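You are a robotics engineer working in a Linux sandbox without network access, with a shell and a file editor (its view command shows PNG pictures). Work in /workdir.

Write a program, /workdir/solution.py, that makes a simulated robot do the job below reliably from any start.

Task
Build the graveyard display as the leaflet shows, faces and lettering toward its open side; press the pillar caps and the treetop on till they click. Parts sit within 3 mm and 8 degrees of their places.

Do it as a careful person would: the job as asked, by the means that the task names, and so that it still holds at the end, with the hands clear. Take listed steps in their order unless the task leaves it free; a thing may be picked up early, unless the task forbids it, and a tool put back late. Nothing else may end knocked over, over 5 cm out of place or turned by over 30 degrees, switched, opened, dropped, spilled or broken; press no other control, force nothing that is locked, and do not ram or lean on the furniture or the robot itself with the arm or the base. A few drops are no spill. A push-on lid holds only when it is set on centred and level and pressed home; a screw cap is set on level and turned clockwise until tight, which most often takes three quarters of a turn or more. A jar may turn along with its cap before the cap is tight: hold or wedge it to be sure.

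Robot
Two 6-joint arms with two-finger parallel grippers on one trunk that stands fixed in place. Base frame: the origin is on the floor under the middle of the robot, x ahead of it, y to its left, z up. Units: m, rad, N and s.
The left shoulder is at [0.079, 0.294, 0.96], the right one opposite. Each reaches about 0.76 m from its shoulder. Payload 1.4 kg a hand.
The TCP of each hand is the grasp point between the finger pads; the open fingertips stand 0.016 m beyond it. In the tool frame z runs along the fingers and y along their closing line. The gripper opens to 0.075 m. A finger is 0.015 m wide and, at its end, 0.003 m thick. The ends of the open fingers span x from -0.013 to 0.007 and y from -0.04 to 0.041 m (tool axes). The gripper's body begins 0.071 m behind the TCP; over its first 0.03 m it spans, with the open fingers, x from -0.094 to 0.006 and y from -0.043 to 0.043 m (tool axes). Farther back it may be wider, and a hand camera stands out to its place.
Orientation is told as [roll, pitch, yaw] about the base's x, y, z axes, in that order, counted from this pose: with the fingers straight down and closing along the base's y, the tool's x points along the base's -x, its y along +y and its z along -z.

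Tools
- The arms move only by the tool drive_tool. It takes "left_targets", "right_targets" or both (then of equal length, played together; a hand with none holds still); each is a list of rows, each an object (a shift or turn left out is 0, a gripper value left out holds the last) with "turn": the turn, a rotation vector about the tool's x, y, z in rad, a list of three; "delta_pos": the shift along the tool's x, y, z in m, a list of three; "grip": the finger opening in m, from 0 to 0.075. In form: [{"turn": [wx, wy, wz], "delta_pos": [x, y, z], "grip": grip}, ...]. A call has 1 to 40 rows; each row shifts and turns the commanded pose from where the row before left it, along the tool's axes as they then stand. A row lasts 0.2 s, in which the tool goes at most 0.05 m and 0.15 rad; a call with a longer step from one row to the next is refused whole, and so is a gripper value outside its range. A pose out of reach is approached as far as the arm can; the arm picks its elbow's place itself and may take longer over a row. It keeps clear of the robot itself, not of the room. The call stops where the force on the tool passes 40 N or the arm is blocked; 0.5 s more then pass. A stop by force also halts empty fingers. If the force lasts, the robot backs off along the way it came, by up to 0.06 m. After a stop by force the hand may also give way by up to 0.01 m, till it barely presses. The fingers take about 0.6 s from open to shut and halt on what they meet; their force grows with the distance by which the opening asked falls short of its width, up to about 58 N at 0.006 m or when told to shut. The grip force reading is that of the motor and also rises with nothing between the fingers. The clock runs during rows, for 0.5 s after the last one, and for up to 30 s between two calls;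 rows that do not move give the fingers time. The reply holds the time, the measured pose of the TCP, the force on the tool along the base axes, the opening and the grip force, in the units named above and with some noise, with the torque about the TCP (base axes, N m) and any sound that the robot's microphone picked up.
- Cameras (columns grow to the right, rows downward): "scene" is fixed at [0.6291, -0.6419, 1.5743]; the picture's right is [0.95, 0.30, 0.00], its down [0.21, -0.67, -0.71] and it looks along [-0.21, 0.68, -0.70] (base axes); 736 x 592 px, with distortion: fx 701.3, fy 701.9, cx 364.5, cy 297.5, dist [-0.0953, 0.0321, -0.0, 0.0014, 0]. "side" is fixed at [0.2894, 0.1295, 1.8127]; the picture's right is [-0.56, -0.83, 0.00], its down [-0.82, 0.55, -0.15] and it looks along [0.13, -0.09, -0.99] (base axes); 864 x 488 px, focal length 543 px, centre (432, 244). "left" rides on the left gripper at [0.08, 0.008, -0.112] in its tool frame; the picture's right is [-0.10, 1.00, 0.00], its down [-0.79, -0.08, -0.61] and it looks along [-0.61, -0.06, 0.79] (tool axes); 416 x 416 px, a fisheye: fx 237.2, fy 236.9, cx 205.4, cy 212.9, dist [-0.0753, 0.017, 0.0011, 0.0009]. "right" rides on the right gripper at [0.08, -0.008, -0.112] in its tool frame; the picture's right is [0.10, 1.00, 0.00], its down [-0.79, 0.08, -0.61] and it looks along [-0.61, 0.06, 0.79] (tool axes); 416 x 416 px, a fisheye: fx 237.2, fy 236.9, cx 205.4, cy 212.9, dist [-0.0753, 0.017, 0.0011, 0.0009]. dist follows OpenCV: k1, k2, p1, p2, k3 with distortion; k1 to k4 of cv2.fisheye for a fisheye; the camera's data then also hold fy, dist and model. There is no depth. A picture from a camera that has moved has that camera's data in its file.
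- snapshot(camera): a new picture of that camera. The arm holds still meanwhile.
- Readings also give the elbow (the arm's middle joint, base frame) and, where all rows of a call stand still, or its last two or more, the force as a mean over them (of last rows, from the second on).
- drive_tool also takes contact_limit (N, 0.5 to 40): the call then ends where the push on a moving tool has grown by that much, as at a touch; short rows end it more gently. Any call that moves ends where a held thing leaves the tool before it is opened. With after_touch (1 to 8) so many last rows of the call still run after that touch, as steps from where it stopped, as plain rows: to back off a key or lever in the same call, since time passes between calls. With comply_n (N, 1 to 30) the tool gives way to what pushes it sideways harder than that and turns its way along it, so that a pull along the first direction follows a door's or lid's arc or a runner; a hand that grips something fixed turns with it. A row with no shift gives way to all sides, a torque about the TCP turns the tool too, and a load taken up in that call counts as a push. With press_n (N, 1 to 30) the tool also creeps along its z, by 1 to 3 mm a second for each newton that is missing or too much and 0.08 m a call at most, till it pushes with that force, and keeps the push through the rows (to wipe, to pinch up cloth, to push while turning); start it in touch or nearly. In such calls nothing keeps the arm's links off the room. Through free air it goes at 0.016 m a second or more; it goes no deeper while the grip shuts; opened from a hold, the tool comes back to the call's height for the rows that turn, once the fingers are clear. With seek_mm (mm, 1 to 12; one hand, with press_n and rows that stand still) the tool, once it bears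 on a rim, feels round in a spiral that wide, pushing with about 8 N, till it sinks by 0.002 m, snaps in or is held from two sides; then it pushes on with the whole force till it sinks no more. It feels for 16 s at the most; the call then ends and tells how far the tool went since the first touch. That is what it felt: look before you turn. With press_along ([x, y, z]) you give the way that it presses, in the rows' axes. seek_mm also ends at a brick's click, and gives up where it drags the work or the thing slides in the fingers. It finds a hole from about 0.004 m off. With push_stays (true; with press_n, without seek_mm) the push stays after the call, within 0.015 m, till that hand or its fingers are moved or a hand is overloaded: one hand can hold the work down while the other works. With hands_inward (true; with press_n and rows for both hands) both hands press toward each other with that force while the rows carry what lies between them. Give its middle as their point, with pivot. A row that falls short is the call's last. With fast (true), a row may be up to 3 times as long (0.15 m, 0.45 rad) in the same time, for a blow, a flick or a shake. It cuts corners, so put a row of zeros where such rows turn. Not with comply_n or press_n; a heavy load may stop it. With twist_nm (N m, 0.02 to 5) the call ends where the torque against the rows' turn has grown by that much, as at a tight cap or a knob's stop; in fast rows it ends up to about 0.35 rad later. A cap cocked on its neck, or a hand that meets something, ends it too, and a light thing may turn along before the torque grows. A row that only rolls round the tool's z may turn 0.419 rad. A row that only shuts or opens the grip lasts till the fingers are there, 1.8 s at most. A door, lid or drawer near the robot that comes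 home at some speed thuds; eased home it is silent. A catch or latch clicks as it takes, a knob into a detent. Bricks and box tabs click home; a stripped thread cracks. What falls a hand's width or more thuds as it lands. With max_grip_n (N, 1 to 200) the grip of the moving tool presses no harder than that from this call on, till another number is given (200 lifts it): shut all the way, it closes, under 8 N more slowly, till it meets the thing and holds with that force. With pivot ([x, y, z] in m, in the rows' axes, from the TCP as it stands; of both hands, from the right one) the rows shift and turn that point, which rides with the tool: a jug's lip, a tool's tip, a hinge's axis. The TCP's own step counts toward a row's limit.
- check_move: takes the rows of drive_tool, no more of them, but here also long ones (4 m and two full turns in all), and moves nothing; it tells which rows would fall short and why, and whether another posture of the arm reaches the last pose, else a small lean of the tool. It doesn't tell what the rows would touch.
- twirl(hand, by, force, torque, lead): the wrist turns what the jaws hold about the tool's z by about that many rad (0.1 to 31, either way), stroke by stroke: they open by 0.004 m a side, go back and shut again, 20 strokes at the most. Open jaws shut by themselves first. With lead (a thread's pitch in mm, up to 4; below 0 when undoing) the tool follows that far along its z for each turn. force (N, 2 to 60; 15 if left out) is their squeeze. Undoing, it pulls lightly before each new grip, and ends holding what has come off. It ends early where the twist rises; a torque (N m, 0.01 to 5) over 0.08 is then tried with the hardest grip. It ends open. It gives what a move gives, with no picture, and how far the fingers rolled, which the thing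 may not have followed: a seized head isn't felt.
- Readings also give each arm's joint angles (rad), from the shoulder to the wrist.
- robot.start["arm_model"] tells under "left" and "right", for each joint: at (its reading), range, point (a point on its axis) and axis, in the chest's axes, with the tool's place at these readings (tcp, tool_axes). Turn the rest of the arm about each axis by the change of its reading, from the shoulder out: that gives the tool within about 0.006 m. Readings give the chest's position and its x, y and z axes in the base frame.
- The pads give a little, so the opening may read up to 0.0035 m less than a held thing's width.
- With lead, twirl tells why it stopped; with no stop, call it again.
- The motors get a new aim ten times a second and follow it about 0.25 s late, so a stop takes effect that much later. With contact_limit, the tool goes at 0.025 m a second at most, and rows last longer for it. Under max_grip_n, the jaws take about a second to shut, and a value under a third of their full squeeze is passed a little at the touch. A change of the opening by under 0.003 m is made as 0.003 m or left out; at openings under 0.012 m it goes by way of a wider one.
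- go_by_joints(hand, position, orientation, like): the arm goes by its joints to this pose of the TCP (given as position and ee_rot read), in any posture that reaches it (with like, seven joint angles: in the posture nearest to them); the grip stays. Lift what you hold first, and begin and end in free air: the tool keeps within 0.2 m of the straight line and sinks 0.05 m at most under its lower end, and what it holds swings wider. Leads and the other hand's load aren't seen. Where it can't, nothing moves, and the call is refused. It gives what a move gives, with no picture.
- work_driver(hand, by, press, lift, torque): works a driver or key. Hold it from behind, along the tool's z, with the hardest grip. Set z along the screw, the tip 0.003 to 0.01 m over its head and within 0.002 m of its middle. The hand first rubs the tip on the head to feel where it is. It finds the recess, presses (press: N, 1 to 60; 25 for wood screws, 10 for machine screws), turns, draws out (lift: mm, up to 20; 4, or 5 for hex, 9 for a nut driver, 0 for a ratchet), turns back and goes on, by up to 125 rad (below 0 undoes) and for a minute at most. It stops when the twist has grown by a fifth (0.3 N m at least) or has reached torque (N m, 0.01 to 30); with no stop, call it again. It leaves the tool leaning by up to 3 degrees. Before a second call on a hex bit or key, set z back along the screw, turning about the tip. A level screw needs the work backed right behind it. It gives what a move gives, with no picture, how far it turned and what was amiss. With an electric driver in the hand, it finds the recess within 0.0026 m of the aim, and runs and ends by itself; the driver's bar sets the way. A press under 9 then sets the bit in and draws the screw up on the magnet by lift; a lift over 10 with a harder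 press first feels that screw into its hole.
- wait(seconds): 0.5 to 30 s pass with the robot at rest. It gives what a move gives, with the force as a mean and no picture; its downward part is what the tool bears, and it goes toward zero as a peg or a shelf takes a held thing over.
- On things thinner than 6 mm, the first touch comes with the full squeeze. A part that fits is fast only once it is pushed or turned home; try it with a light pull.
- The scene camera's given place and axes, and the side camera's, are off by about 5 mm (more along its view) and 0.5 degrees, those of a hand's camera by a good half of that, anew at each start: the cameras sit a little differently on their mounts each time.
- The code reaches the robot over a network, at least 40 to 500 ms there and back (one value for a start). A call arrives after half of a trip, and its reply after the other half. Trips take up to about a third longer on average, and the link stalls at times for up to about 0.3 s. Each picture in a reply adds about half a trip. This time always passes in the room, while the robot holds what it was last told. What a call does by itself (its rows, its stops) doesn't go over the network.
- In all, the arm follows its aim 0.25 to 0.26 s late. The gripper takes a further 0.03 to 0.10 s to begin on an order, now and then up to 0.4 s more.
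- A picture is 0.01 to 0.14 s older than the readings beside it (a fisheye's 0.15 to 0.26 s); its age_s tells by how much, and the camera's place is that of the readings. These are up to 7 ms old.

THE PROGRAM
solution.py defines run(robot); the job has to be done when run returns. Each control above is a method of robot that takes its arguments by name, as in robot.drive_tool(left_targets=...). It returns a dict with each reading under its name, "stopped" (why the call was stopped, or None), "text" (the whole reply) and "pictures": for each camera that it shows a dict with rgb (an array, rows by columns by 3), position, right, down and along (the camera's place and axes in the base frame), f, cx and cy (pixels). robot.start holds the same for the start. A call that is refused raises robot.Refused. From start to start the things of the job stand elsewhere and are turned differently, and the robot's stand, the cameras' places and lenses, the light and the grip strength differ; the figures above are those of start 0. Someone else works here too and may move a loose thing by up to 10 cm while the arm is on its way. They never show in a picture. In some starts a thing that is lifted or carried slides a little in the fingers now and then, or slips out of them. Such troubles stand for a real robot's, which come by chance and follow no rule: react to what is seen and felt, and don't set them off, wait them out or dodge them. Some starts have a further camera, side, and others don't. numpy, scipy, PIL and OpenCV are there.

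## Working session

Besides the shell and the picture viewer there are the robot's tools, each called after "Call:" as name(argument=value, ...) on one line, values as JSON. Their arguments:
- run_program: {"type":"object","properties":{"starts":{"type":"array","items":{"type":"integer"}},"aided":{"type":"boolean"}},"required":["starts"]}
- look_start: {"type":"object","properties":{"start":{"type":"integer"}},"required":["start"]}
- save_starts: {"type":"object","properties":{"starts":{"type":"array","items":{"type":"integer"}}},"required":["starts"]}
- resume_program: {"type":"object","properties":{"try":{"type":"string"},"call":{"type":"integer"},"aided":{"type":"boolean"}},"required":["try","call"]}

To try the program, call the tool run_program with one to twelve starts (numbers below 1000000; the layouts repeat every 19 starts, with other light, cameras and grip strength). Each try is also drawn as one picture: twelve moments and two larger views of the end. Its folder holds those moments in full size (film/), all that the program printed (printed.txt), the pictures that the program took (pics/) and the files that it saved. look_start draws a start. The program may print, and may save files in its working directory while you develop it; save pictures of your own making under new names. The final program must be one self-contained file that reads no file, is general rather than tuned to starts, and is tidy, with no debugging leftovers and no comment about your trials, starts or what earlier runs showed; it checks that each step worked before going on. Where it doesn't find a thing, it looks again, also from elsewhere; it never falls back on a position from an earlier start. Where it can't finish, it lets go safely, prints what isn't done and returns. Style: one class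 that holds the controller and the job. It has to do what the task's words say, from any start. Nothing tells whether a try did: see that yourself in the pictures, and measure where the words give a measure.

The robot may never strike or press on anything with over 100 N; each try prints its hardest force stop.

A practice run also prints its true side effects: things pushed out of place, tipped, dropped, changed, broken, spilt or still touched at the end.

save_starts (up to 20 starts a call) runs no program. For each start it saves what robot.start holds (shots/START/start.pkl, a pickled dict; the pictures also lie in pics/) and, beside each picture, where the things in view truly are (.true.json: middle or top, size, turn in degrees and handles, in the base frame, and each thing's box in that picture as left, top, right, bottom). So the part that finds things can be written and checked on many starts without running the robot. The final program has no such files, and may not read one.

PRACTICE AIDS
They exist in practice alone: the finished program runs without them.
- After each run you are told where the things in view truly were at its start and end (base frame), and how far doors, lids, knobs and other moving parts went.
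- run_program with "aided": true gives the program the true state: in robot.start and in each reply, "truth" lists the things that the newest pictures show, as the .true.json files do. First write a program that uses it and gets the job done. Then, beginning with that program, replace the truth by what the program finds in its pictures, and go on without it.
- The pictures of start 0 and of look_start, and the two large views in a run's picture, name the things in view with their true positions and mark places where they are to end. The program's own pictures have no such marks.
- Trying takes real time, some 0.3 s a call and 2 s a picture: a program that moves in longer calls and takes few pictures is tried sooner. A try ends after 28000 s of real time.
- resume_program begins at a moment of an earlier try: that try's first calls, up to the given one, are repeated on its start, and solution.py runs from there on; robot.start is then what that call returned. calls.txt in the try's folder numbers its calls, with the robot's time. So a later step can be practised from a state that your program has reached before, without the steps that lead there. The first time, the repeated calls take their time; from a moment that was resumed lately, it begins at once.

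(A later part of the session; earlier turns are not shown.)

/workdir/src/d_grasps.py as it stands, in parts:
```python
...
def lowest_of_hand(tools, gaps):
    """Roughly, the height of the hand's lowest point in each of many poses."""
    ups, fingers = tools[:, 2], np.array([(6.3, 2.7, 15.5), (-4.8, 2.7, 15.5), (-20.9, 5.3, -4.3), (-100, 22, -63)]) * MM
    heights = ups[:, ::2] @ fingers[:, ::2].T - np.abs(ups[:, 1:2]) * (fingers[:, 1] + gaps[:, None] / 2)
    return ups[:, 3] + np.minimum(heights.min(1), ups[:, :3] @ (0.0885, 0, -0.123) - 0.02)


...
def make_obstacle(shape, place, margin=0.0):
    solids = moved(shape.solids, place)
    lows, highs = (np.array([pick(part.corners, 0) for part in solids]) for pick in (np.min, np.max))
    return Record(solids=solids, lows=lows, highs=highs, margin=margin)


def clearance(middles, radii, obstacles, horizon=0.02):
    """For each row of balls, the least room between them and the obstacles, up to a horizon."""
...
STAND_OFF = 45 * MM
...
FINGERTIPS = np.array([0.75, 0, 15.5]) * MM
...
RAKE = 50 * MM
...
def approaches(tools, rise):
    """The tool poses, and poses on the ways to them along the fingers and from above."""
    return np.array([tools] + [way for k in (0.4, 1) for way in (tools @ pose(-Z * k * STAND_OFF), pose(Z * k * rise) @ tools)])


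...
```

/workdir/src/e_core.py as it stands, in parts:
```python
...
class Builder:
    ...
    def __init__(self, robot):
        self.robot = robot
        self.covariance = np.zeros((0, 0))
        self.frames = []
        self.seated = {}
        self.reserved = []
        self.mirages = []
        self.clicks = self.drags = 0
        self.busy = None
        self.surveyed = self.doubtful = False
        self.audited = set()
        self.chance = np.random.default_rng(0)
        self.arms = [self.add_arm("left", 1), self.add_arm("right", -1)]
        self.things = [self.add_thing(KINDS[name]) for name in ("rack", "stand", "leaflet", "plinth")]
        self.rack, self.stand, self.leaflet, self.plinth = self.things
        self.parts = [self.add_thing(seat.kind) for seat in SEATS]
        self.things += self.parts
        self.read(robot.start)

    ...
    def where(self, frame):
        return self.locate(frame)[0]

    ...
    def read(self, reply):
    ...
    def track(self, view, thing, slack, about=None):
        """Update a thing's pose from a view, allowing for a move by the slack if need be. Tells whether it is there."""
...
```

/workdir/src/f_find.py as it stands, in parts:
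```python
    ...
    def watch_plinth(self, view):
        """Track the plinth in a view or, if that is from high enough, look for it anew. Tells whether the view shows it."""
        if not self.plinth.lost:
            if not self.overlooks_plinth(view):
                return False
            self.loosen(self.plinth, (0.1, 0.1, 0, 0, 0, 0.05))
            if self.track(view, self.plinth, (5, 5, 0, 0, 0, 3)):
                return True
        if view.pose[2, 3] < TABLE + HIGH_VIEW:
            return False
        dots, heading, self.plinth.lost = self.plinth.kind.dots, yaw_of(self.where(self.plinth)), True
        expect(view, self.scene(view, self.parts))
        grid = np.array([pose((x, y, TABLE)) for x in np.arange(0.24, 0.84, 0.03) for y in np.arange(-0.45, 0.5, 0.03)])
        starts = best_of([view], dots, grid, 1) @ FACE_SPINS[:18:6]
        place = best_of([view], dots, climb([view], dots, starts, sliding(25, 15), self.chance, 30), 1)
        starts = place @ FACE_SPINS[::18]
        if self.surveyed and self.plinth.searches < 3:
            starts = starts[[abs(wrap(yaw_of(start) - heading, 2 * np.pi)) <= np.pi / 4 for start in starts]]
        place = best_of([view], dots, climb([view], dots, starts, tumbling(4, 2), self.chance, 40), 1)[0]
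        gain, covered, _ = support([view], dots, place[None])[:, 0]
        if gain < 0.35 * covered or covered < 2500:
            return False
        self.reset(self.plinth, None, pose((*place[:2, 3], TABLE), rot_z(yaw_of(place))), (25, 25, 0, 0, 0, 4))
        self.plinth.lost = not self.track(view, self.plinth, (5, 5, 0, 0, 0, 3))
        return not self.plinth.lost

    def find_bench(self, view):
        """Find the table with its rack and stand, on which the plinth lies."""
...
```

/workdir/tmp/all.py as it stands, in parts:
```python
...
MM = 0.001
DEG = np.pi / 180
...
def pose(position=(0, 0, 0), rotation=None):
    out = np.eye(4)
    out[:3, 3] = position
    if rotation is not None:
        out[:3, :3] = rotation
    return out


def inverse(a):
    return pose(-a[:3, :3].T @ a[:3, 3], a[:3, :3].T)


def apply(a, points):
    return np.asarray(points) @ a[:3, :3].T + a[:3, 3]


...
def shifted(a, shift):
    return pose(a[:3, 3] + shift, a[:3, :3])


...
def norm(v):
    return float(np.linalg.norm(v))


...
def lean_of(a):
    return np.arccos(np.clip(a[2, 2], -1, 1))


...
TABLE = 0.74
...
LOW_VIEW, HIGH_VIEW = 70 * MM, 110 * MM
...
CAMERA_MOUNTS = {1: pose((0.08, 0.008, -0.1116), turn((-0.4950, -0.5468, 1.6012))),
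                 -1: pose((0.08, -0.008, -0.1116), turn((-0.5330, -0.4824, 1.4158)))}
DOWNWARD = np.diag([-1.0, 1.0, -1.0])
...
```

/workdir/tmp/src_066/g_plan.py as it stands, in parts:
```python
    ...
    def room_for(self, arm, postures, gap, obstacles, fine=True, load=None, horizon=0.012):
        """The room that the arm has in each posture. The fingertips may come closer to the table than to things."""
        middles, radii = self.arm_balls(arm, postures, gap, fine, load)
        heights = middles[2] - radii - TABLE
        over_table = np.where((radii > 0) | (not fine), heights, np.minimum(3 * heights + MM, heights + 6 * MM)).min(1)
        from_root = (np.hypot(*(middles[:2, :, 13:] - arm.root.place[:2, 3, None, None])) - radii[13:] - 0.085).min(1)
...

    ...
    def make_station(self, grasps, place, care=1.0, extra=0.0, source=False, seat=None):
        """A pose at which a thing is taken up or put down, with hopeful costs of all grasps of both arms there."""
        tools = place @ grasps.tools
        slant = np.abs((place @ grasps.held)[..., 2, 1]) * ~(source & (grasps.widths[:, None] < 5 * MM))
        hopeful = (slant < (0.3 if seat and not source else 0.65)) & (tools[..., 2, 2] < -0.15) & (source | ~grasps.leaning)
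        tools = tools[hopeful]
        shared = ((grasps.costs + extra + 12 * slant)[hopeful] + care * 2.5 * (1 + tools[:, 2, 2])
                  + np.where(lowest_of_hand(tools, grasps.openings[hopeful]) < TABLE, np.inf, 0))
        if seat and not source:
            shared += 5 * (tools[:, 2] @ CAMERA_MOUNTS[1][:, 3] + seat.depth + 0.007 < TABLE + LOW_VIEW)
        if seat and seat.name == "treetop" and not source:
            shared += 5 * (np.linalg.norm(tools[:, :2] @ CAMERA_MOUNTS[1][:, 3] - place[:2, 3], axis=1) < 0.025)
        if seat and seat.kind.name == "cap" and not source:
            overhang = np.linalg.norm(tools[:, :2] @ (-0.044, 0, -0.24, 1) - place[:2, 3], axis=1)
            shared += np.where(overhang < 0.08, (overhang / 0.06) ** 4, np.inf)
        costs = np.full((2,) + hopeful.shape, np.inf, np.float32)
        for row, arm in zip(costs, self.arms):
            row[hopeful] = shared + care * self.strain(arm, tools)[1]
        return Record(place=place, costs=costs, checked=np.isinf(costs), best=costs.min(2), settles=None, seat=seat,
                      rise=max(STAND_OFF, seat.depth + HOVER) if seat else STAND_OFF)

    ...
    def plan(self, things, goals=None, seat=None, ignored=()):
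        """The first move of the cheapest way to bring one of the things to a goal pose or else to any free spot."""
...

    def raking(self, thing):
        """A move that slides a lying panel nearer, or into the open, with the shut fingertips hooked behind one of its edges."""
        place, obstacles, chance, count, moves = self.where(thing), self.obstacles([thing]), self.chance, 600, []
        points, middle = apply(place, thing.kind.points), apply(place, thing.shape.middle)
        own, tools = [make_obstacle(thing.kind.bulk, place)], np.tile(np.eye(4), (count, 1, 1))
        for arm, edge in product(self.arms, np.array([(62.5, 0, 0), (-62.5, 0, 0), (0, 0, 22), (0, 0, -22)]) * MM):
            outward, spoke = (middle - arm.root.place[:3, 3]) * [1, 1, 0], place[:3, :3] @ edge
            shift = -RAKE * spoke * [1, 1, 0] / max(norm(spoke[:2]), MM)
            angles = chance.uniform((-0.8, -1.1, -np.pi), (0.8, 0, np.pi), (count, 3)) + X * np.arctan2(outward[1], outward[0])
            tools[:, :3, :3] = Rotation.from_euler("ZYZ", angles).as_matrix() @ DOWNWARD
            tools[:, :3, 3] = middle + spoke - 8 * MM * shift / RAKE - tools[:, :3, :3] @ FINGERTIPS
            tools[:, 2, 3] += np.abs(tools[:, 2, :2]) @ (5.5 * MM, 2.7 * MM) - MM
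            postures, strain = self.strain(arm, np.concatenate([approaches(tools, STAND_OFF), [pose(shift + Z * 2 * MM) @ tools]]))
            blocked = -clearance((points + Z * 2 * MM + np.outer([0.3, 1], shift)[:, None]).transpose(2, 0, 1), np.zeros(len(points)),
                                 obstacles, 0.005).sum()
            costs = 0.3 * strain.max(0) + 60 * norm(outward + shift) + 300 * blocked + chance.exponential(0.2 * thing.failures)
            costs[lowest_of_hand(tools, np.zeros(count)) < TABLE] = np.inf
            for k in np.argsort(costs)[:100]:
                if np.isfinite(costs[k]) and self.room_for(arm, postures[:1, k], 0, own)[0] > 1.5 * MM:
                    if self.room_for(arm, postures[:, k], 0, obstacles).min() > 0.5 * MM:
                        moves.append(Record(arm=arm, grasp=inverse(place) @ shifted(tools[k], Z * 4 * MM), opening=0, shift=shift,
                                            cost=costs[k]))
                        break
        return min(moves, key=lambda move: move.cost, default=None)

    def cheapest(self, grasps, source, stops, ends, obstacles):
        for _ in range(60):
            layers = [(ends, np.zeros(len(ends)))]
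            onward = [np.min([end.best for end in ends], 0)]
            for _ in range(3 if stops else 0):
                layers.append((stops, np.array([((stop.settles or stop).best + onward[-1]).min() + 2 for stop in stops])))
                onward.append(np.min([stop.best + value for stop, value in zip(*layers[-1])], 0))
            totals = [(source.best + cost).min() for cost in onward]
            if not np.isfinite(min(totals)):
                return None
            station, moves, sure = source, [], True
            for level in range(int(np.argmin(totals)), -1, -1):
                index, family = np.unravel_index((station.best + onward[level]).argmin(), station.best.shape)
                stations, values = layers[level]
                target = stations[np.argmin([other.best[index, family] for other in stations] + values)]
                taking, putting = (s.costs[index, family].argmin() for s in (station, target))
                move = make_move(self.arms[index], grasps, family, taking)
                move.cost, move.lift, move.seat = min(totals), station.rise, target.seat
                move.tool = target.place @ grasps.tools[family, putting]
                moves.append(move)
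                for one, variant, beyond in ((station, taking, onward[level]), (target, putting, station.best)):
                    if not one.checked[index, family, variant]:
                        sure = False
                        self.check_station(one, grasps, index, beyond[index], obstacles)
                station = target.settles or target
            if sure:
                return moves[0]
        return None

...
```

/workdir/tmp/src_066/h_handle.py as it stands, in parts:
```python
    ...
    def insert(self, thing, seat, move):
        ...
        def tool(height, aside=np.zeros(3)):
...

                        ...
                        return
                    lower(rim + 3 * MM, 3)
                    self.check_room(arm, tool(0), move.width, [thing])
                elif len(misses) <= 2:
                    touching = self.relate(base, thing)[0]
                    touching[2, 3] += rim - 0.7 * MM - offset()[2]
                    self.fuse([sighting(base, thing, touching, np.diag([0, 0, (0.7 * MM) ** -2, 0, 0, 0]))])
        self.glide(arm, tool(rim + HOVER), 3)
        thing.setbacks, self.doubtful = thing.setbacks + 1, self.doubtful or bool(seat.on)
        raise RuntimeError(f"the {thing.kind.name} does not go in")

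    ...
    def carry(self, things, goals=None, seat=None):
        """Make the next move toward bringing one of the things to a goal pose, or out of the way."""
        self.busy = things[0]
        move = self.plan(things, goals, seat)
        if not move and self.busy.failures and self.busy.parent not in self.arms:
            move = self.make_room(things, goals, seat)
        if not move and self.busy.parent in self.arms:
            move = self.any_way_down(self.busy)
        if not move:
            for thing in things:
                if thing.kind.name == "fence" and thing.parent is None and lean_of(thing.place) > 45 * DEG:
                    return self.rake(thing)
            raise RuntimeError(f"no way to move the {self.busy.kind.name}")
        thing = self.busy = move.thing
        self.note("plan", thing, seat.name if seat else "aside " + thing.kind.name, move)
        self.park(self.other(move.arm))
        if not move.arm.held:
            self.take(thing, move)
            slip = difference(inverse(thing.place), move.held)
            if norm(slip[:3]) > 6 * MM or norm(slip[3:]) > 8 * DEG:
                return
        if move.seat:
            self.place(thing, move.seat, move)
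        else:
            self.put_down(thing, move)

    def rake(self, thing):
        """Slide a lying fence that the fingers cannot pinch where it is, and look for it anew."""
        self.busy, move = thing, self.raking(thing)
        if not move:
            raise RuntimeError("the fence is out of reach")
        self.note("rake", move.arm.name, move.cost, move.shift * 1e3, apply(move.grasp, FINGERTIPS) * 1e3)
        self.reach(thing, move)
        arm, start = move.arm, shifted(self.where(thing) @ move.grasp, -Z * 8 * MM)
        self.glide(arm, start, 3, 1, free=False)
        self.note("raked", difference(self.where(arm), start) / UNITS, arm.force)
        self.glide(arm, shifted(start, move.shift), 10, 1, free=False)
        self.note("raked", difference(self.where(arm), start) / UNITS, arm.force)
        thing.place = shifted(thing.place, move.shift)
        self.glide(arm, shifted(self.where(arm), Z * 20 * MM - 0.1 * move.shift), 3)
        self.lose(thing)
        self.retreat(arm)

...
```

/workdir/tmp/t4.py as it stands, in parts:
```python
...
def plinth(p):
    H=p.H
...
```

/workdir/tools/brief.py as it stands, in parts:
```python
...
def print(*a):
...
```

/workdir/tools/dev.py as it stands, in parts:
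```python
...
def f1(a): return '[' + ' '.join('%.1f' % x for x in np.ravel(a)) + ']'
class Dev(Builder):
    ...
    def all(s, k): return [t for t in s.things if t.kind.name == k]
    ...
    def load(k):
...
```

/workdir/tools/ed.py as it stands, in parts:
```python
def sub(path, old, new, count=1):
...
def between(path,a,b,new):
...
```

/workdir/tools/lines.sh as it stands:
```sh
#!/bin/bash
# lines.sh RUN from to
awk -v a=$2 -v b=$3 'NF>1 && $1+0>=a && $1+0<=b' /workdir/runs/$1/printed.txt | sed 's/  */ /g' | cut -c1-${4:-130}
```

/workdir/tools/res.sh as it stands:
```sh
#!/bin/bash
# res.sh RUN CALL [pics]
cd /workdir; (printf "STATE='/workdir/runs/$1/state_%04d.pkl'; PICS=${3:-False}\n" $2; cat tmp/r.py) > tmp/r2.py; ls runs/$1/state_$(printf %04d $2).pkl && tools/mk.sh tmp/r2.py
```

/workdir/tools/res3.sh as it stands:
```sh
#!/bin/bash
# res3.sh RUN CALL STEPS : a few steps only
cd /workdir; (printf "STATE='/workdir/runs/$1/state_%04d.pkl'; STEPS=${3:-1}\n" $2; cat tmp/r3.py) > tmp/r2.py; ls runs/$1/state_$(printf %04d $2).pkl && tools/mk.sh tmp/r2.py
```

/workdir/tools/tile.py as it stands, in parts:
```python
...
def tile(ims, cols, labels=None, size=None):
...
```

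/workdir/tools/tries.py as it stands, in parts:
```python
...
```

```bash
cd /workdir; PYTHONPATH=tools python - <<'E'
from ed import *
sub('src/f_find.py','''        self.plinth.lost = not self.track(view, self.plinth, (5, 5, 0, 0, 0, 3))
        return not self.plinth.lost
''','''        self.plinth.lost = not self.track(view, self.plinth, (5, 5, 0, 0, 0, 3))
        self.plinth.searches *= self.plinth.lost
        return not self.plinth.lost
''')
sub('src/e_core.py','''        self.mirages = []
''','''        self.mirages = []
        self.balks = []
''')
sub('src/g_plan.py','''            shared += 5 * (tools[:, 2] @ CAMERA_MOUNTS[1][:, 3] + seat.depth + 0.007 < TABLE + LOW_VIEW)
''','''            shared += 5 * (tools[:, 2] @ CAMERA_MOUNTS[1][:, 3] + seat.depth + 0.007 < TABLE + LOW_VIEW)
            for attitude in [attitude for name, attitude in self.balks if name == seat.name]:
                shared += 2 * (np.sum(tools[:, :3, :3] * attitude, (1, 2)) > 1 + 2 * np.cos(20 * DEG))
''')
sub('src/h_handle.py','''        thing.setbacks, self.doubtful = thing.setbacks + 1, self.doubtful or bool(seat.on)
''','''        self.balks.append((seat.name, tool(0)[:3, :3]))
        thing.setbacks, self.doubtful = thing.setbacks + 1, self.doubtful or bool(seat.on)
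''')
between('src/g_plan.py','    def raking(self, thing):','    def cheapest(','''    def raking(self, thing):
        """A move that slides a lying part nearer, or into the open, with the shut fingertips hooked behind one of its sides."""
        place, obstacles, chance, count, moves = self.where(thing), self.obstacles([thing]), self.chance, 600, []
        points, middle = apply(place, thing.kind.points), apply(place, thing.shape.middle)
        own, tools = [make_obstacle(thing.kind.bulk, place)], np.tile(np.eye(4), (count, 1, 1))
        for arm, side in product(self.arms, [side for side in np.vstack([place.T[:3, :3], -place.T[:3, :3]]) if abs(side[2]) < 0.7]):
            outward, spoke = (middle - arm.root.place[:3, 3]) * [1, 1, 0], side * np.max((points - middle) @ side)
            shift = -RAKE * side * [1, 1, 0] / norm(side[:2])
            if apply(inverse(self.where(self.rack)), middle + shift)[1] < -0.22:
                continue
            angles = chance.uniform((-0.8, -1.1, -np.pi), (0.8, 0, np.pi), (count, 3)) + X * np.arctan2(outward[1], outward[0])
            tools[:, :3, :3] = Rotation.from_euler("ZYZ", angles).as_matrix() @ DOWNWARD
            tools[:, :3, 3] = middle + spoke - 8 * MM * shift / RAKE - tools[:, :3, :3] @ FINGERTIPS
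            tools[:, 2, 3] += np.abs(tools[:, 2, :2]) @ (5.5 * MM, 2.7 * MM) - MM
            postures, strain = self.strain(arm, np.concatenate([approaches(tools, STAND_OFF), [pose(shift + Z * 2 * MM) @ tools]]))
            blocked = -clearance((points + Z * 2 * MM + np.outer([0.3, 1], shift)[:, None]).transpose(2, 0, 1), np.zeros(len(points)),
                                 obstacles, 0.005).sum()
            roomy = clearance((middle + shift)[:, None, None], np.zeros(1), obstacles, 0.05)[0]
            costs = (0.3 * strain.max(0) + 60 * (norm(outward + shift) - roomy) + 300 * blocked
                     + chance.exponential(0.2 * thing.failures))
            costs[lowest_of_hand(tools, np.zeros(count)) < TABLE] = np.inf
            for k in np.argsort(costs)[:100]:
                if np.isfinite(costs[k]) and self.room_for(arm, postures[:1, k], 0, own)[0] > 1.5 * MM:
                    if self.room_for(arm, postures[:, k], 0, obstacles).min() > 0.5 * MM:
                        moves.append(Record(arm=arm, grasp=inverse(place) @ shifted(tools[k], Z * 4 * MM), opening=0, shift=shift,
                                            cost=costs[k]))
                        break
        return min(moves, key=lambda move: move.cost, default=None)

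''')
sub('src/h_handle.py','''                if thing.kind.name == "fence" and thing.parent is None and lean_of(thing.place) > 45 * DEG:
                    return self.rake(thing)
''','''                lying = thing.parent is None and lean_of(thing.place) > 45 * DEG
                if lying and (thing.kind.name == "fence" or thing.failures > 1 and not self.plan([thing])):
                    return self.rake(thing)
''')
sub('src/h_handle.py','''"""Slide a lying fence that the fingers cannot pinch where it is, and look for it anew."""''','''"""Slide a lying part that the fingers cannot pinch where it is, and look for it anew."""''')
sub('src/h_handle.py','''            raise RuntimeError("the fence is out of reach")''','''            raise RuntimeError(f"the {thing.kind.name} is out of reach")''')
E
cat tools/ed.py; sed -n 1,200p tools/dev.py; grep -n "trouble\|TROUBLE\|PLAN" runs/066_start305/printed.txt | sed -n 1,30p | cut -c1-170; ls runs/066_start305/state*|tr '\n' ' '
```

```text
def sub(path, old, new, count=1):
    path='/workdir/src/'+path if '/' not in path else path
    s=open(path).read(); assert s.count(old)>=1,(path,old); open(path,'w').write(s.replace(old,new,count))
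def between(path,a,b,new):
    path='/workdir/src/'+path if '/' not in path else path
    s=open(path).read(); i=s.index(a); j=s.index(b,i+1) if b else len(s); open(path,'w').write(s[:i]+new+s[j:])


# ======================= dev harness
import pickle, os, time, resource
np.set_printoptions(precision=2, suppress=True, linewidth=200)
T0, LIMIT = time.time(), 4500
D6 = np.array([1e3] * 3 + [1 / DEG] * 3)
def extra(r): return [l for l in r['text'].split('\n') if not (l.startswith(('left_', 'right_', 'chest', 't:', 'drive_tool t', 'wait t', 'go_by_joints t', 'stops so far')) or 'joints allow' in l)]
def show(im, s=4, g=0.7):
    im = (255 * (np.clip(im, 0, 255) / 255.) ** g).astype(np.uint8)[::-1, ::-1, ::-1]
    return cv2.resize(im, None, fx=s, fy=s, interpolation=cv2.INTER_CUBIC if s >= 1 else cv2.INTER_AREA)
def trio(v, c, s=3):
    b = c.box; return np.hstack([show(v.image[b[1]:b[3], b[0]:b[2]], s), show(c.painting, s), show(128 + 3 * c.error * v.usable[b[1]:b[3], b[0]:b[2], None], s, 1)])
class Tap:
    def __init__(s, robot): s.r = robot; s.start = robot.start; s.Refused = robot.Refused; s.n = 0; s.truth = robot.start.get('truth'); s.t = 0; s.pic = None
    def __getattr__(s, name):
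        f = getattr(s.r, name)
        def g(**k):
            r = f(**k); s.n += 1; s.t = r.get('t', s.t)
            if r.get('truth'): s.truth = r['truth']
            if name == 'snapshot': s.pic = r['pictures'][k['camera']]
            return r
        return g
NAMES = {'plinth': 'plinth', 'yellow': 'yellow pumpkin', 'orange': 'orange pumpkin', 'mound': 'mound', 'cross': 'cross', 'headstone': 'headstone', 'doll': 'doll', 'ghost': 'ghost', 'trunk': 'trunk', 'pillar': 'pillar', 'fence': 'fence'}
def truths(T):
    T = T['things'] if isinstance(T, dict) else T
    return [([v for k, v in NAMES.items() if k in t['name']][0], pose([*t['centre'][:2], t['centre'][2] - t['size'][2] / 2], rot_z(t['yaw'] * DEG))) for t in T]
MIDS = {'yellow pumpkin': (0, 0, .012), 'orange pumpkin': (0, 0, .0145), 'doll': (0, -.0025, .0225), 'ghost': (0, 0, .0195)}
def f1(a): return '[' + ' '.join('%.1f' % x for x in np.ravel(a)) + ']'
class Dev(Builder):
    pics = True
    def __init__(s, robot): Builder.__init__(s, Tap(robot))
    def follow(s, arm, path, rest=0, free=True, **o):
        a0, c0 = arm.angles.copy(), arm.command.copy(); s.sent = []
        r = Builder.follow(s, arm, path, rest, free, **o)
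        with open('moves.pkl', 'ab') as f: pickle.dump(dict(n=s.robot.n, side=arm.side, a0=a0, c0=c0, path=np.array(path), sent=np.array(s.sent), a1=arm.angles.copy(), c1=arm.command.copy(), rest=rest, free=free, lags=arm.lags.copy(), force=arm.force, held=bool(arm.held)), f)
        s.sent = []
        return r
    def send(s, arm, commands, grip=None, **o): s.sent = getattr(s, 'sent', []) + list(commands); return Builder.send(s, arm, commands, grip, **o)
    def put(s, k, T, sp): t = [t for t in s.all(k) if t.lost][0]; s.reset(t, None, T, sp); t.faced = True; return t
    def from_truth(s):
        for k, T in truths(s.robot.truth):
            T[2, 3] = TABLE + (.004 if k in ('fence', 'cross', 'trunk') else 0)
            if k == 'doll': T = T @ pose((0, .0025, 0))
            s.put(k, T, [2, 2, .1, .06, .06, 1] if k != 'plinth' else [1, 1, .01, .01, .01, .6])
        f = s.all('fence'); P = np.mean([t.place for t in f], 0); P = pose([*P[:2, 3], TABLE], f[0].place[:3, :3] @ rot_z(np.pi * (f[0].place[1, 0] > 0))); s.put('rack', P, [2, 2, .1, .06, .06, 1])
        s.put('stand', P @ pose((.3885, .003, 0)), [2, 2, .1, .06, .06, 1]); s.put('leaflet', P @ pose((.19, .105, 0)), [1] * 6)
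    def all(s, k): return [t for t in s.things if t.kind.name == k]
    def say(s, *a): print(s.robot.n, *a)
    def bearing(s, arm, p): d = np.asarray(p)[:2] - arm_root(arm.side)[:2, 3]; return np.arctan2(d[1], d[0])

    def note(s, what, *a):
        if what == 'track':
            v, t, f = a
            s.say(' ', t.kind.name, f'q{f.misfit:.2f} s{f.surprise:.1f} b{f.backing:.2f}' if f else 'none', s.err(t), *(['held', f1(t.place[:3, 3] * 1e3)] if t is v.arm.held else []))
            if f and s.pics: b = f.copy.box; cv2.imwrite(f'{s.robot.n:03d}_{t.kind.name.split()[0]}.png', trio(v, f.copy, min(3, 300 / max(b[2] - b[0], b[3] - b[1]))))
        elif what == 'reply':
            e = extra(a[0])
            if e or a[0]['stopped']: s.say('  !', a[0]['stopped'], e)
        elif what == 'lag':
            if a[1] > 25: s.say('  lag', f1(a[0] * 1e3), 's%.0f' % a[1])
        elif what == 'opinion': s.say('  opinion', a[0].kind.name, f'q{a[1].misfit:.2f} s{a[1].surprise:.1f} b{a[1].backing:.2f}', f1(a[2]))
        elif what == 'gap': s.say('GAP', a[0].kind.name, f1(s.where(a[0])[:3, 3] * 1e3), f'{a[1]:.0f}/{a[2]:.0f}')
        elif what == 'landed': s.say('  landed', f1(a[0] * D6), f1(a[1].force))
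        elif what == 'grip': s.say(f'  grip {a[0].gap*1e3:.1f} of {a[1].width*1e3:.1f}, {a[0].squeeze} N')
        elif what in ('try', 'down', 'hover'): s.say(' ', what, f1(a[0] * 1e3 - [0, 0, a[2].depth * 1e3 * (what != 'down')]), 'aside', f1(a[1][:2] * 1e3), 'F', a[3].force[2])
        elif what == 'placed':
            d = difference(s.relate(s.plinth, a[0])[0], a[1].place) * D6; d[5] = wrap(d[5], 360 / a[0].kind.turns); s.say('PLACED', a[1].name, f1(d), *a[2:])
        elif what == 'found': s.say('FOUND', a[0].kind.name, f1(s.where(a[0])[:3, 3] * 1e3), 'up', f1(s.where(a[0])[2, :3]), 'yaw %.0f' % (yaw_of(s.where(a[0])) / DEG), f1(a[1]), s.err(a[0]))
        elif what == 'plan':
            t, name, m = a
            s.say(f'PLAN t{s.robot.t:.0f} cpu{time.process_time():.0f}', name + ('' if t.kind.name in name else ':' + t.kind.name), f1(s.where(t)[:2, 3] * 1e3), *([m.arm.name, f'cost {m.cost:.1f} DUMP {f1(m.tool[:3,3]*1e3)}' if not hasattr(m, 'grasp') else f'cost {m.cost:.1f} to {m.seat.name if m.seat else f1((m.tool@inverse(m.held))[:2,3]*1e3)} tilts {180-lean_of(s.where(t) @ m.grasp)/DEG:.0f} {180-lean_of(m.tool)/DEG:.0f} w{m.width*1e3:.0f} z{apply(m.held,m.spot)[2]*1e3:.0f} lean {m.leaning}'] if m else ['NONE']))
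        elif what == 'keep':
            s.keep(a[0])
            if time.time() - T0 > LIMIT: raise KeyboardInterrupt
        elif what == 'trouble': s.say('TROUBLE', a[0] if type(a[0]) is RuntimeError else 'BUG ' + __import__('traceback').format_exc(-4))
        else: s.say(what.upper() if what in ('trouble', 'drag', 'faced', 'audit') else '  ' + what, *[f1(x) if isinstance(x, np.ndarray) else '%.2f' % x if isinstance(x, float) else x for x in a])
    def err(s, t):
        T = s.robot.truth; T = T['things'] if isinstance(T, dict) else T or []
        C = [np.array(x['centre']) for x in T if t.kind.name.split()[0] in x['name']]; P = [np.array(x['centre']) for x in T if 'plinth' in x['name']]
        if P: s.true_plinth = P[0]
        if not C or not hasattr(s, 'true_plinth') or t is s.plinth: return ''
        c = apply(s.where(t), MIDS.get(t.kind.name, t.shape.middle)) - apply(s.where(s.plinth), [0, 0, .0135]) + s.true_plinth + [0, 0, .0005]
        return 'err' + f1((c - min(C, key=lambda x: norm(x - c))) * 1e3)
    def keep(s, tag):
        shared = {id(s.robot): ('robot', 0), **{id(k): ('kind', n) for n, k in KINDS.items()}, **{id(k.shape): ('shape', n) for n, k in KINDS.items()}, **{id(a.lens): ('lens', a.name) for a in s.arms}}
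        with open(f'state_{s.robot.n:04d}.pkl', 'wb') as f:
            P = pickle.Pickler(f); P.persistent_id = lambda o: shared.get(id(o)); P.dump((s.robot.n, s.__dict__))
def restored(cls, robot, path):
    s = cls.__new__(cls); U = pickle.Unpickler(open(path, 'rb')); run = os.path.dirname(path); tap = Tap(robot); L = {}
    def load(k):
        if k[0] == 'lens':
            if k[1] not in L: L[k[1]] = make_lens(pickle.load(open(run + '/lenses.pkl', 'rb'))[k[1]])
            return L[k[1]]
        return tap if k[0] == 'robot' else KINDS[k[1]] if k[0] == 'kind' else KINDS[k[1]].shape
    U.persistent_load = load; tap.n, d = U.load(); s.doubtful = False; s.__dict__.update(d)
    for a in s.arms:
        if not hasattr(a, 'aim'): a.lags, a.doubt, a.surprise = LAG_MEANS.copy(), np.diag(np.r_[np.zeros(6), LAG_SPREADS] ** 2), 0; s.rebase(a, a.command, 4)
    if robot.start.get('t'): __import__('shutil').copy(run + '/lenses.pkl', 'lenses.pkl')
    return s
def begin(robot):
    pickle.dump({c: robot.start['pictures'][c] for c in ('left', 'right')}, open('lenses.pkl', 'wb')); return Dev(robot)
60:36 PLAN t132 cpu15 yellow pumpkin [641.1 -282.9] right cost 4.7 to yellow pumpkin tilts 25 25 w23 z8 lean True
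65:45 TROUBLE no clear route
67:46 PLAN t165 cpu21 yellow pumpkin [640.7 -284.3] right cost 1.3 to yellow pumpkin tilts 25 24 w23 z9 lean False
80:59 PLAN t189 cpu24 orange pumpkin [358.9 -202.8] right cost 0.9 to orange pumpkin tilts 0 0 w30 z11 lean False
99:83 PLAN t229 cpu26 mound [279.8 -80.9] left cost 4.8 to mound tilts 20 20 w32 z19 lean False
118:110 PLAN t284 cpu27 cross [505.0 -198.8] right cost 0.8 to cross tilts 20 20 w28 z42 lean False
144:140 PLAN t342 cpu29 headstone [573.2 -139.9] right cost 1.4 to headstone tilts 30 30 w10 z42 lean False
151:152 TROUBLE the headstone has slipped out of the fingers
173:164 TROUBLE no way to move the headstone
191:174 TROUBLE no way to move the headstone
193:175 TROUBLE no way to move the headstone
216:187 TROUBLE no way to move the headstone
218:189 TROUBLE no way to move the headstone
244:206 TROUBLE no way to move the headstone
246:207 TROUBLE no way to move the headstone
273:224 TROUBLE no way to move the headstone
275:225 TROUBLE no way to move the headstone
304:246 TROUBLE no way to move the headstone
306:248 TROUBLE no way to move the headstone
335:271 TROUBLE no way to move the headstone
337:271 TROUBLE no way to move the headstone
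366:293 TROUBLE no way to move the headstone
368:295 TROUBLE no way to move the headstone
400:317 TROUBLE no way to move the headstone
402:318 TROUBLE no way to move the headstone
433:340 TROUBLE no way to move the headstone
435:341 TROUBLE no way to move the headstone
466:363 TROUBLE no way to move the headstone
468:364 TROUBLE no way to move the headstone
499:386 TROUBLE no way to move the headstone
runs/066_start305/state_0000.pkl runs/066_start305/state_0036.pkl runs/066_start305/state_0045.pkl runs/066_start305/state_0059.pkl runs/066_start305/state_0083.pkl runs/066_start305/state_0110.pkl runs/066_start305/state_0138.pkl runs/066_start305/state_0152.pkl runs/066_start305/state_0159.pkl runs/066_start305/state_0164.pkl runs/066_start305/state_0172.pkl runs/066_start305/state_0174.pkl runs/066_start305/state_0175.pkl runs/066_start305/state_0185.pkl runs/066_start305/state_0187.pkl runs/066_start305/state_0189.pkl runs/066_start305/state_0204.pkl runs/066_start305/state_0206.pkl runs/066_start305/state_0207.pkl runs/066_start305/state_0222.pkl runs/066_start305/state_0224.pkl runs/066_start305/state_0225.pkl runs/066_start305/state_0244.pkl runs/066_start305/state_0246.pkl runs/066_start305/state_0248.pkl runs/066_start305/state_0269.pkl runs/066_start305/state_0271.pkl runs/066_start305/state_0291.pkl runs/066_start305/state_0293.pkl runs/066_start305/state_0295.pkl runs/066_start305/state_0315.pkl runs/066_start305/state_0317.pkl runs/066_start305/state_0318.pkl runs/066_start305/state_0338.pkl runs/066_start305/state_0340.pkl runs/066_start305/state_0341.pkl runs/066_start305/state_0361.pkl runs/066_start305/state_0363.pkl runs/066_start305/state_0364.pkl runs/066_start305/state_0384.pkl runs/066_start305/state_0386.pkl runs/066_start305/state_0388.pkl runs/066_start305/state_0407.pkl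 runs/066_start305/state_0410.pkl runs/066_start305/state_0412.pkl runs/066_start305/state_0433.pkl runs/066_start305/state_0435.pkl runs/066_start305/state_0437.pkl runs/066_start305/state_0457.pkl runs/066_start305/state_0459.pkl 
```

```bash
cd /workdir; PYTHONPATH=tools python - <<'E'
from ed import *
sub('tools/dev.py','s.doubtful = False; s.__dict__.update(d)','s.doubtful = False; s.balks = []; s.__dict__.update(d)')
E
cat > tmp/t307.py <<'E'
exec(open('/workdir/tools/off.py').read())
os.chdir('/workdir/tmp')
for n in (172,185,204):
    s=load('066_start305',n); t=s.all('headstone')[0]; s.busy=t; print(t.lost,t.failures,t.faced,f1(apply(inverse(s.where(s.rack)),apply(s.where(t),t.shape.middle))*1e3),np.round(s.where(s.rack)[:3,:3].T@s.where(t)[:3,:3],2).T.tolist(), f1(apply(inverse(s.where(s.rack)),s.where(s.plinth)[:3,3])*1e3))
    t0=time.time(); m=s.raking(t); print(time.time()-t0, m and (m.arm.name,m.cost,f1(s.where(s.rack)[:3,:3].T@m.shift*1e3),f1(apply(m.grasp,FINGERTIPS)*1e3), 180-lean_of(s.where(t)@m.grasp)/DEG))
E
python tmp/t307.py; cat tmp/r.py tmp/r3.py; tools/res.sh 066_start305 172
```

```text
/workdir/runs/066_start305/state_0172.pkl
False 2 False [293.1 -1.5 5.0] [[0.99, 0.16, 0.0], [-0.0, 0.0, 1.0], [0.16, -0.99, 0.0]] [184.2 -39.0 0.0]
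0.9461133480072021 ('right', np.float64(30.069014918416777), '[-8.0 49.4 0.0]', '[-0.0 6.7 62.6]', np.float64(45.34530548283945))
/workdir/runs/066_start305/state_0185.pkl
False 4 False [292.9 -1.0 5.0] [[0.99, 0.15, 0.0], [-0.0, 0.0, 1.0], [0.15, -0.99, 0.0]] [184.6 -39.1 0.0]
1.0037670135498047 ('right', np.float64(30.188374382501525), '[-7.6 49.4 0.0]', '[-0.0 7.4 62.6]', np.float64(46.98240214658446))
/workdir/runs/066_start305/state_0204.pkl
False 6 False [292.4 -1.9 5.0] [[0.98, 0.2, 0.0], [-0.0, 0.0, 1.0], [0.2, -0.98, 0.0]] [184.9 -39.2 0.0]
0.9967398643493652 ('left', np.float64(29.10680860966843), '[9.8 -49.0 0.0]', '[0.0 6.4 -8.0]', np.float64(36.99730561368801))
def run(robot):
    import traceback
    s=restored(Dev,robot,STATE); s.pics=PICS
    try: s.build()
    except Exception: print(traceback.format_exc(-3))
    s.say('END t',s.robot.t,'cpu %.0f'%time.process_time(),'mem',resource.getrusage(0).ru_maxrss//1000)
    print('\n'*3000)
def run(robot):
    import traceback
    s=restored(Dev,robot,STATE); s.pics=False
    for a in s.arms: s.send(a,[a.command],max_grip_n=200)
    for _ in range(STEPS):
        s.keep('')
        try: s.step()
        except Exception as e:
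            s.say('TROUBLE', e if type(e) is RuntimeError else traceback.format_exc(-3))
            if s.busy: s.blame(s.busy)
            for a in s.arms: s.retreat(a)
    s.keep(''); s.say('END t',s.robot.t)
    print('\n'*3000)
runs/066_start305/state_0172.pkl
```

```bash
cd /workdir; PYTHONPATH=tools python - <<'E'
from ed import *
sub('src/g_plan.py','''            if apply(inverse(self.where(self.rack)), middle + shift)[1] < -0.22:
                continue
''','''            depth = apply(inverse(self.where(self.rack)), middle + shift)[1]
            if depth < -0.22:
                continue
''')
sub('src/g_plan.py','''            costs = (0.3 * strain.max(0) + 60 * (norm(outward + shift) - roomy) + 300 * blocked
''','''            costs = (0.3 * strain.max(0) + 60 * (norm(outward + shift) + max(depth, 0) - roomy) + 300 * blocked
''')
E
python tmp/t307.py; tools/res3.sh 066_start305 172 7
```

```text
/workdir/runs/066_start305/state_0172.pkl
False 2 False [293.1 -1.5 5.0] [[0.99, 0.16, 0.0], [-0.0, 0.0, 1.0], [0.16, -0.99, 0.0]] [184.2 -39.0 0.0]
1.0639424324035645 ('left', np.float64(30.87986925464587), '[8.0 -49.4 0.0]', '[0.0 6.9 -8.0]', np.float64(40.60909172072499))
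/workdir/runs/066_start305/state_0185.pkl
False 4 False [292.9 -1.0 5.0] [[0.99, 0.15, 0.0], [-0.0, 0.0, 1.0], [0.15, -0.99, 0.0]] [184.6 -39.1 0.0]
1.1788403987884521 ('right', np.float64(33.09499289830107), '[-7.6 49.4 0.0]', '[-0.0 7.4 62.6]', np.float64(46.98240214658446))
/workdir/runs/066_start305/state_0204.pkl
False 6 False [292.4 -1.9 5.0] [[0.98, 0.2, 0.0], [-0.0, 0.0, 1.0], [0.2, -0.98, 0.0]] [184.9 -39.2 0.0]
1.147263526916504 ('left', np.float64(29.10680860966843), '[9.8 -49.0 0.0]', '[0.0 6.4 -8.0]', np.float64(36.99730561368801))
runs/066_start305/state_0172.pkl
```

Call:
resume_program(try="066_start305", call=172)

```text
start 305: the program ran to its end; ended at 849 s after 182 calls; force stops 0; side effects: none; picture: runs/067_start305/film.png
truly, at the start (base frame, m): display plinth middle [0.456, 0.021, 0.753], turned -91.0 degrees; stone pillar middle [0.563, 0.245, 0.772], turned 86.0 degrees; stone pillar middle [0.279, 0.262, 0.772], turned -115.0 degrees; stone pillar middle [0.284, 0.193, 0.772], turned 37.0 degrees; stone pillar middle [0.339, 0.22, 0.772], turned 169.0 degrees; fence panel middle [0.535, 0.205, 0.766], turned -90.0 degrees; fence panel middle [0.497, 0.205, 0.766], turned -90.0 degrees; fence panel middle [0.459, 0.205, 0.766], turned -90.0 degrees; headstone middle [0.567, -0.131, 0.767], turned 146.0 degrees; stone cross middle [0.5, -0.191, 0.773], turned -90.0 degrees; tree trunk middle [0.5, -0.245, 0.78], turned -90.0 degrees; moss mound middle [0.275, -0.075, 0.753], turned -167.0 degrees; orange model pumpkin middle [0.354, -0.195, 0.755], turned -104.0 degrees; yellow model pumpkin middle [0.636, -0.271, 0.752], turned 127.0 degrees; model ghost middle [0.391, -0.1, 0.76], turned 51.0 degrees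; tiny doll middle [0.3, -0.212, 0.762], turned 9.0 degrees
truly, at the end (base frame, m): display plinth middle [0.458, 0.021, 0.753], turned -91.0 degrees; stone pillar middle [0.563, 0.245, 0.772], turned 86.0 degrees; stone pillar middle [0.279, 0.262, 0.772], turned -115.0 degrees; stone pillar middle [0.284, 0.193, 0.772], turned 37.0 degrees; stone pillar middle [0.339, 0.22, 0.772], turned 169.0 degrees; fence panel middle [0.535, 0.205, 0.766], turned -90.0 degrees; fence panel middle [0.497, 0.205, 0.766], turned -90.0 degrees; fence panel middle [0.459, 0.205, 0.766], turned -90.0 degrees; headstone middle [0.496, 0.016, 0.771], turned -90.0 degrees; stone cross middle [0.495, -0.022, 0.773], turned -91.0 degrees; tree trunk middle [0.5, -0.245, 0.78], turned -90.0 degrees; moss mound middle [0.461, 0.017, 0.757], turned -91.0 degrees; orange model pumpkin middle [0.45, -0.02, 0.771], turned -59.0 degrees; yellow model pumpkin middle [0.417, 0.058, 0.768], turned 178.0 degrees; model ghost middle [0.457, 0.059, 0.776], turned -90.0 degrees; tiny doll middle [0.409, 0.016, 0.778], turned -91.0 degrees
```

```bash
cd /workdir; grep -v "^\s*$" runs/067_start305/printed.txt | grep -i "PLAN\|rake\|TROUBLE\|FOUND\|PLACED\|grip\|END" | cut -c1-170
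```

```text
176   rake left 30.02 [-49.3 -8.3 -0.0] [-0.1 5.8 -8.2]
187   raked [1.6 -0.1 0.5 -0.1 -0.1 0.2] [0.2 0.4 1.8]
188   raked [-41.6 -12.4 7.8 -1.2 -1.1 0.2] [2.5 -2.1 -0.3]
198 FOUND headstone [494.0 -97.5 745.1] up [0.0 1.0 0.0] yaw -87 [3060.8 5040.0 3953.3] 
205 PLAN t540 cpu20 headstone [494.3 -97.7] left cost 8.7 to [393.0 278.9] tilts 40 50 w30 z34 lean False
211 TROUBLE the fingers do not get to the headstone
213 PLAN t564 cpu22 headstone [494.5 -96.8] left cost 10.8 to [393.0 278.9] tilts 50 40 w30 z34 lean False
222   grip 29.3 of 30.0, 54.0 N
230 PLAN t599 cpu24 headstone [395.3 279.0] left cost 1.4 to headstone tilts 20 20 w10 z42 lean False
238   grip 9.2 of 10.0, 54.1 N
301 PLACED headstone [0.0 0.0 0.0 -0.1 0.3 -0.2] True
301 PLAN t723 cpu26 doll [302.8 -216.6] right cost 0.6 to doll tilts 0 0 w22 z16 lean False
307   grip 19.5 of 22.0, 54.2 N
322 PLACED doll [0.2 -0.0 0.1 0.2 0.4 -0.4] True
327 PLAN t786 cpu30 ghost [396.5 -107.8] left cost 1.0 to ghost tilts 10 10 w22 z20 lean False
338   grip 20.9 of 22.0, 53.8 N
354 PLACED ghost [0.1 0.0 -0.0 -0.3 0.1 0.6] True
354 END t 848.2
```

```bash
cd /workdir; tools/lines.sh 067_start305 230 301 150; python tools/tries.py headstone 045 047 054 058 064 066 | tail -30
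```

```text
230 headstone q0.08 s0.7 b0.52 
230 PLAN t599 cpu24 headstone [395.3 279.0] left cost 1.4 to headstone tilts 20 20 w10 z42 lean False
232 headstone q0.06 s1.9 b0.42 
234 landed [1.7 -0.8 1.0 -0.3 -0.3 0.3] [-0.2 0.0 1.6]
237 landed [1.1 -0.7 0.5 -0.2 -0.4 0.3] [-0.2 0.5 0.6]
238 grip 9.2 of 10.0, 54.1 N
240 headstone q0.07 s1.0 b1.00 held [13.8 0.0 49.7]
242 plinth q0.11 s2.1 b0.78 
242 headstone q0.07 s1.1 b1.00 held [13.2 0.1 49.6]
244 hover [2.4 0.6 9.0] aside [0.0 0.0] F 0.26
245 plinth q0.12 s1.0 b0.76 
245 headstone q0.06 s0.7 b1.00 held [13.4 -0.0 49.5]
247 hover [0.6 -1.8 1.7] aside [0.0 0.0] F -0.1
250 hover [-1.8 -0.3 -0.2] aside [0.0 0.0] F -0.6
253 hover [0.3 1.6 -0.3] aside [0.0 0.0] F -1.1
254 try [3.3 -1.7 0.6] aside [0.0 0.0] F -0.8
257 hover [0.4 -1.3 0.4] aside [0.0 -0.2] F 0.0
258 try [2.6 -2.3 0.7] aside [0.0 -0.2] F -1.2
261 hover [-1.0 0.0 0.5] aside [0.0 0.0] F 0.3
262 try [1.5 -2.0 -1.0] aside [0.0 0.0] F -0.8
265 hover [0.6 -0.0 6.3] aside [0.2 0.0] F 0.03
266 plinth q0.13 s1.1 b0.76 
266 headstone q0.06 s0.8 b1.00 held [13.2 -0.1 49.9]
268 hover [-0.3 0.8 -0.3] aside [0.0 0.0] F 0.2
269 try [-0.8 0.6 -0.9] aside [0.0 0.0] F 3.4
272 hover [-0.1 0.1 -0.6] aside [0.2 -0.2] F -0.4
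273 try [1.1 -1.2 -0.9] aside [0.2 -0.2] F 0.3
276 hover [-0.1 -1.3 1.0] aside [0.5 0.0] F -0.4
277 try [2.5 -1.9 -0.4] aside [0.5 0.0] F 1.8
280 hover [1.1 0.2 2.4] aside [0.8 0.2] F -0.3
281 try [2.9 -0.8 -0.3] aside [0.8 0.2] F 5.0
284 hover [-0.5 0.1 0.6] aside [-0.8 -0.8] F -0.3
285 try [2.5 -2.2 -0.3] aside [-0.8 -0.8] F -0.2
288 hover [0.9 1.5 6.3] aside [1.0 1.2] F -0.61
289 plinth q0.12 s0.7 b0.74 
289 headstone q0.06 s0.9 b1.00 held [13.2 -0.2 49.8]
291 hover [-0.5 2.7 0.8] aside [0.5 1.8] F 0.1
292 try [0.2 2.6 -0.2] aside [0.5 1.8] F 3.2
295 hover [-0.9 -2.7 3.1] aside [-1.2 -1.8] F 0.0
296 try [-0.7 -1.7 -3.0] aside [-1.2 -1.8] F 0.5
298 headstone q0.08 s2.2 b1.00 held [13.1 -0.2 49.7]
298 down [-1.5 -2.3 -0.2] aside [-1.2 -1.8] F 5.11
301 plinth q0.13 s1.3 b0.76 
301 headstone q0.07 s0.4 b0.40 
301 PLACED headstone [0.0 0.0 0.0 -0.1 0.3 -0.2] True
301 PLAN t723 cpu26 doll [302.8 -216.6] right cost 0.6 to doll tilts 0 0 w22 z16 lean False
058_start213 152 headstone left 20 10 42 False 1 True
064_start238 335 headstone left 20 10 42 False 1 True
066_start300 169 headstone right 20 10 42 False 1 True
066_start304 186 headstone right 20 10 42 False 1 True
066_start308 152 headstone left 20 10 42 False 2 True
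058_start214 281 headstone right 30 10 28 False 4 True
045_start100 201 headstone right 30 10 42 False 1 True
045_start106 194 headstone right 30 10 42 False 1 True
045_start96 124 headstone right 30 10 42 False 1 True
045_start98 150 headstone left 30 10 42 False 1 True
047_start123 204 headstone left 30 10 42 False 1 True
054_start200 177 headstone left 30 10 42 False 1 True
054_start201 184 headstone right 30 10 42 False 5 True
058_start210 123 headstone right 30 10 42 False 1 True
058_start218 246 headstone left 30 10 42 False 1 True
058_start219 187 headstone left 30 10 42 False 1 True
064_start237 217 headstone left 30 10 42 False 1 True
064_start242 182 headstone left 30 10 42 False 1 True
066_start301 182 headstone right 30 10 42 False 2 True
066_start307 136 headstone left 30 10 42 False 1 True
066_start309 307 headstone right 30 10 42 False 2 True
066_start310 205 headstone left 30 10 42 False 1 True
045_start103 188 headstone right 40 10 42 False 1 True
047_start104 230 headstone right 40 10 42 False 1 True
047_start142 235 headstone right 40 10 42 False 1 True
058_start215 234 headstone left 40 10 42 False 1 True
058_start217 176 headstone right 40 10 42 False 1 True
058_start214 195 headstone right 45 10 42 True 14 False
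066_start309 214 headstone right 48 10 42 True 15 False
058_start211 158 headstone right 50 10 42 False 5 True
```

```bash
cd /workdir; ls runs/066_start303/ | grep -v state_; ls runs/066_start303/film; ls runs/066_start303/pics | tail -5; ls tools; cat tools/brief.py
```

```text
calls.txt
film
film.png
lenses.pkl
moves.pkl
pics
printed.txt
solution.py
00_0s.png
01_51s.png
02_94s.png
03_148s.png
04_223s.png
05_322s.png
06_407s.png
07_563s.png
08_770s.png
09_956s.png
10_1117s.png
11_1303s.png
678_left.png
681_right.json
681_right.png
683_right.json
683_right.png
base.py
brief.py
dev.py
dry.py
ed.py
final.py
lab.py
lab2.py
last.py
last.sh
lines.sh
mk.sh
mont.py
off.py
pic.py
plot.py
pull.sh
pulls.py
refine.py
res.sh
res3.sh
stats.py
sv.py
tile.py
tries.py
troubles.py
import sys,re,glob
# usage: brief.py RUNPREFIX [level]
lev=int(sys.argv[2]) if len(sys.argv)>2 else 1
_p=print; seen={}
def print(*a):
    k=re.sub(r'[-\d. ]+','',' '.join(map(str,a)))
    if a[0]=='==': seen.clear()
    seen[k]=seen.get(k,0)+1
    if seen[k]<=3: _p(*a, *(['(more of these hidden)'] if seen[k]==3 else []))
for d in sorted(glob.glob(f'/workdir/runs/{sys.argv[1]}*')):
    n=0; print('==',d.split('/')[-1]); tb=False; late=False; plans=0; plan=None
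    for l in open(d+'/printed.txt'):
        l=re.sub(' +',' ',l.rstrip()); w=l.split()
        if l.startswith('Traceback'): tb=True
        if tb and w and 'END' not in l: print(l[:150]); continue
        if len(w)<2: continue
        if w[1]=='try': n+=1
        elif w[1]=='PLAN':
            n=0; late=True; plans+=1; plan=re.sub(r'cpu\d+ ','',l)[:115]
            if lev: print(plan); plan=None
        elif w[1]=='PLACED':
            if lev and (w[-1] in('True','False')) or 'False' in w: print('  ',n,l[:120])
        elif w[1] in('TROUBLE','!','END','GAP') or w[0] in('Not','The') or (w[1]=='FOUND' and late and lev) or (lev and w[1] in('DRAG','FACED','handle','fork')):
            if w[1]=='!' and 'snap' in l: continue
            if plan and w[1] in('TROUBLE','!'): print(plan); plan=None
            print('  ',l[:150], f'plans {plans}' if w[1]=='END' else '')
```

```bash
cd /workdir; python -c "
from PIL import Image
im=Image.open('runs/066_start303/film.png'); print(im.size)
print(Image.open('runs/066_start303/film/11_1303s.png').size)"
```

```text
(1280, 1000)
(640, 400)
```

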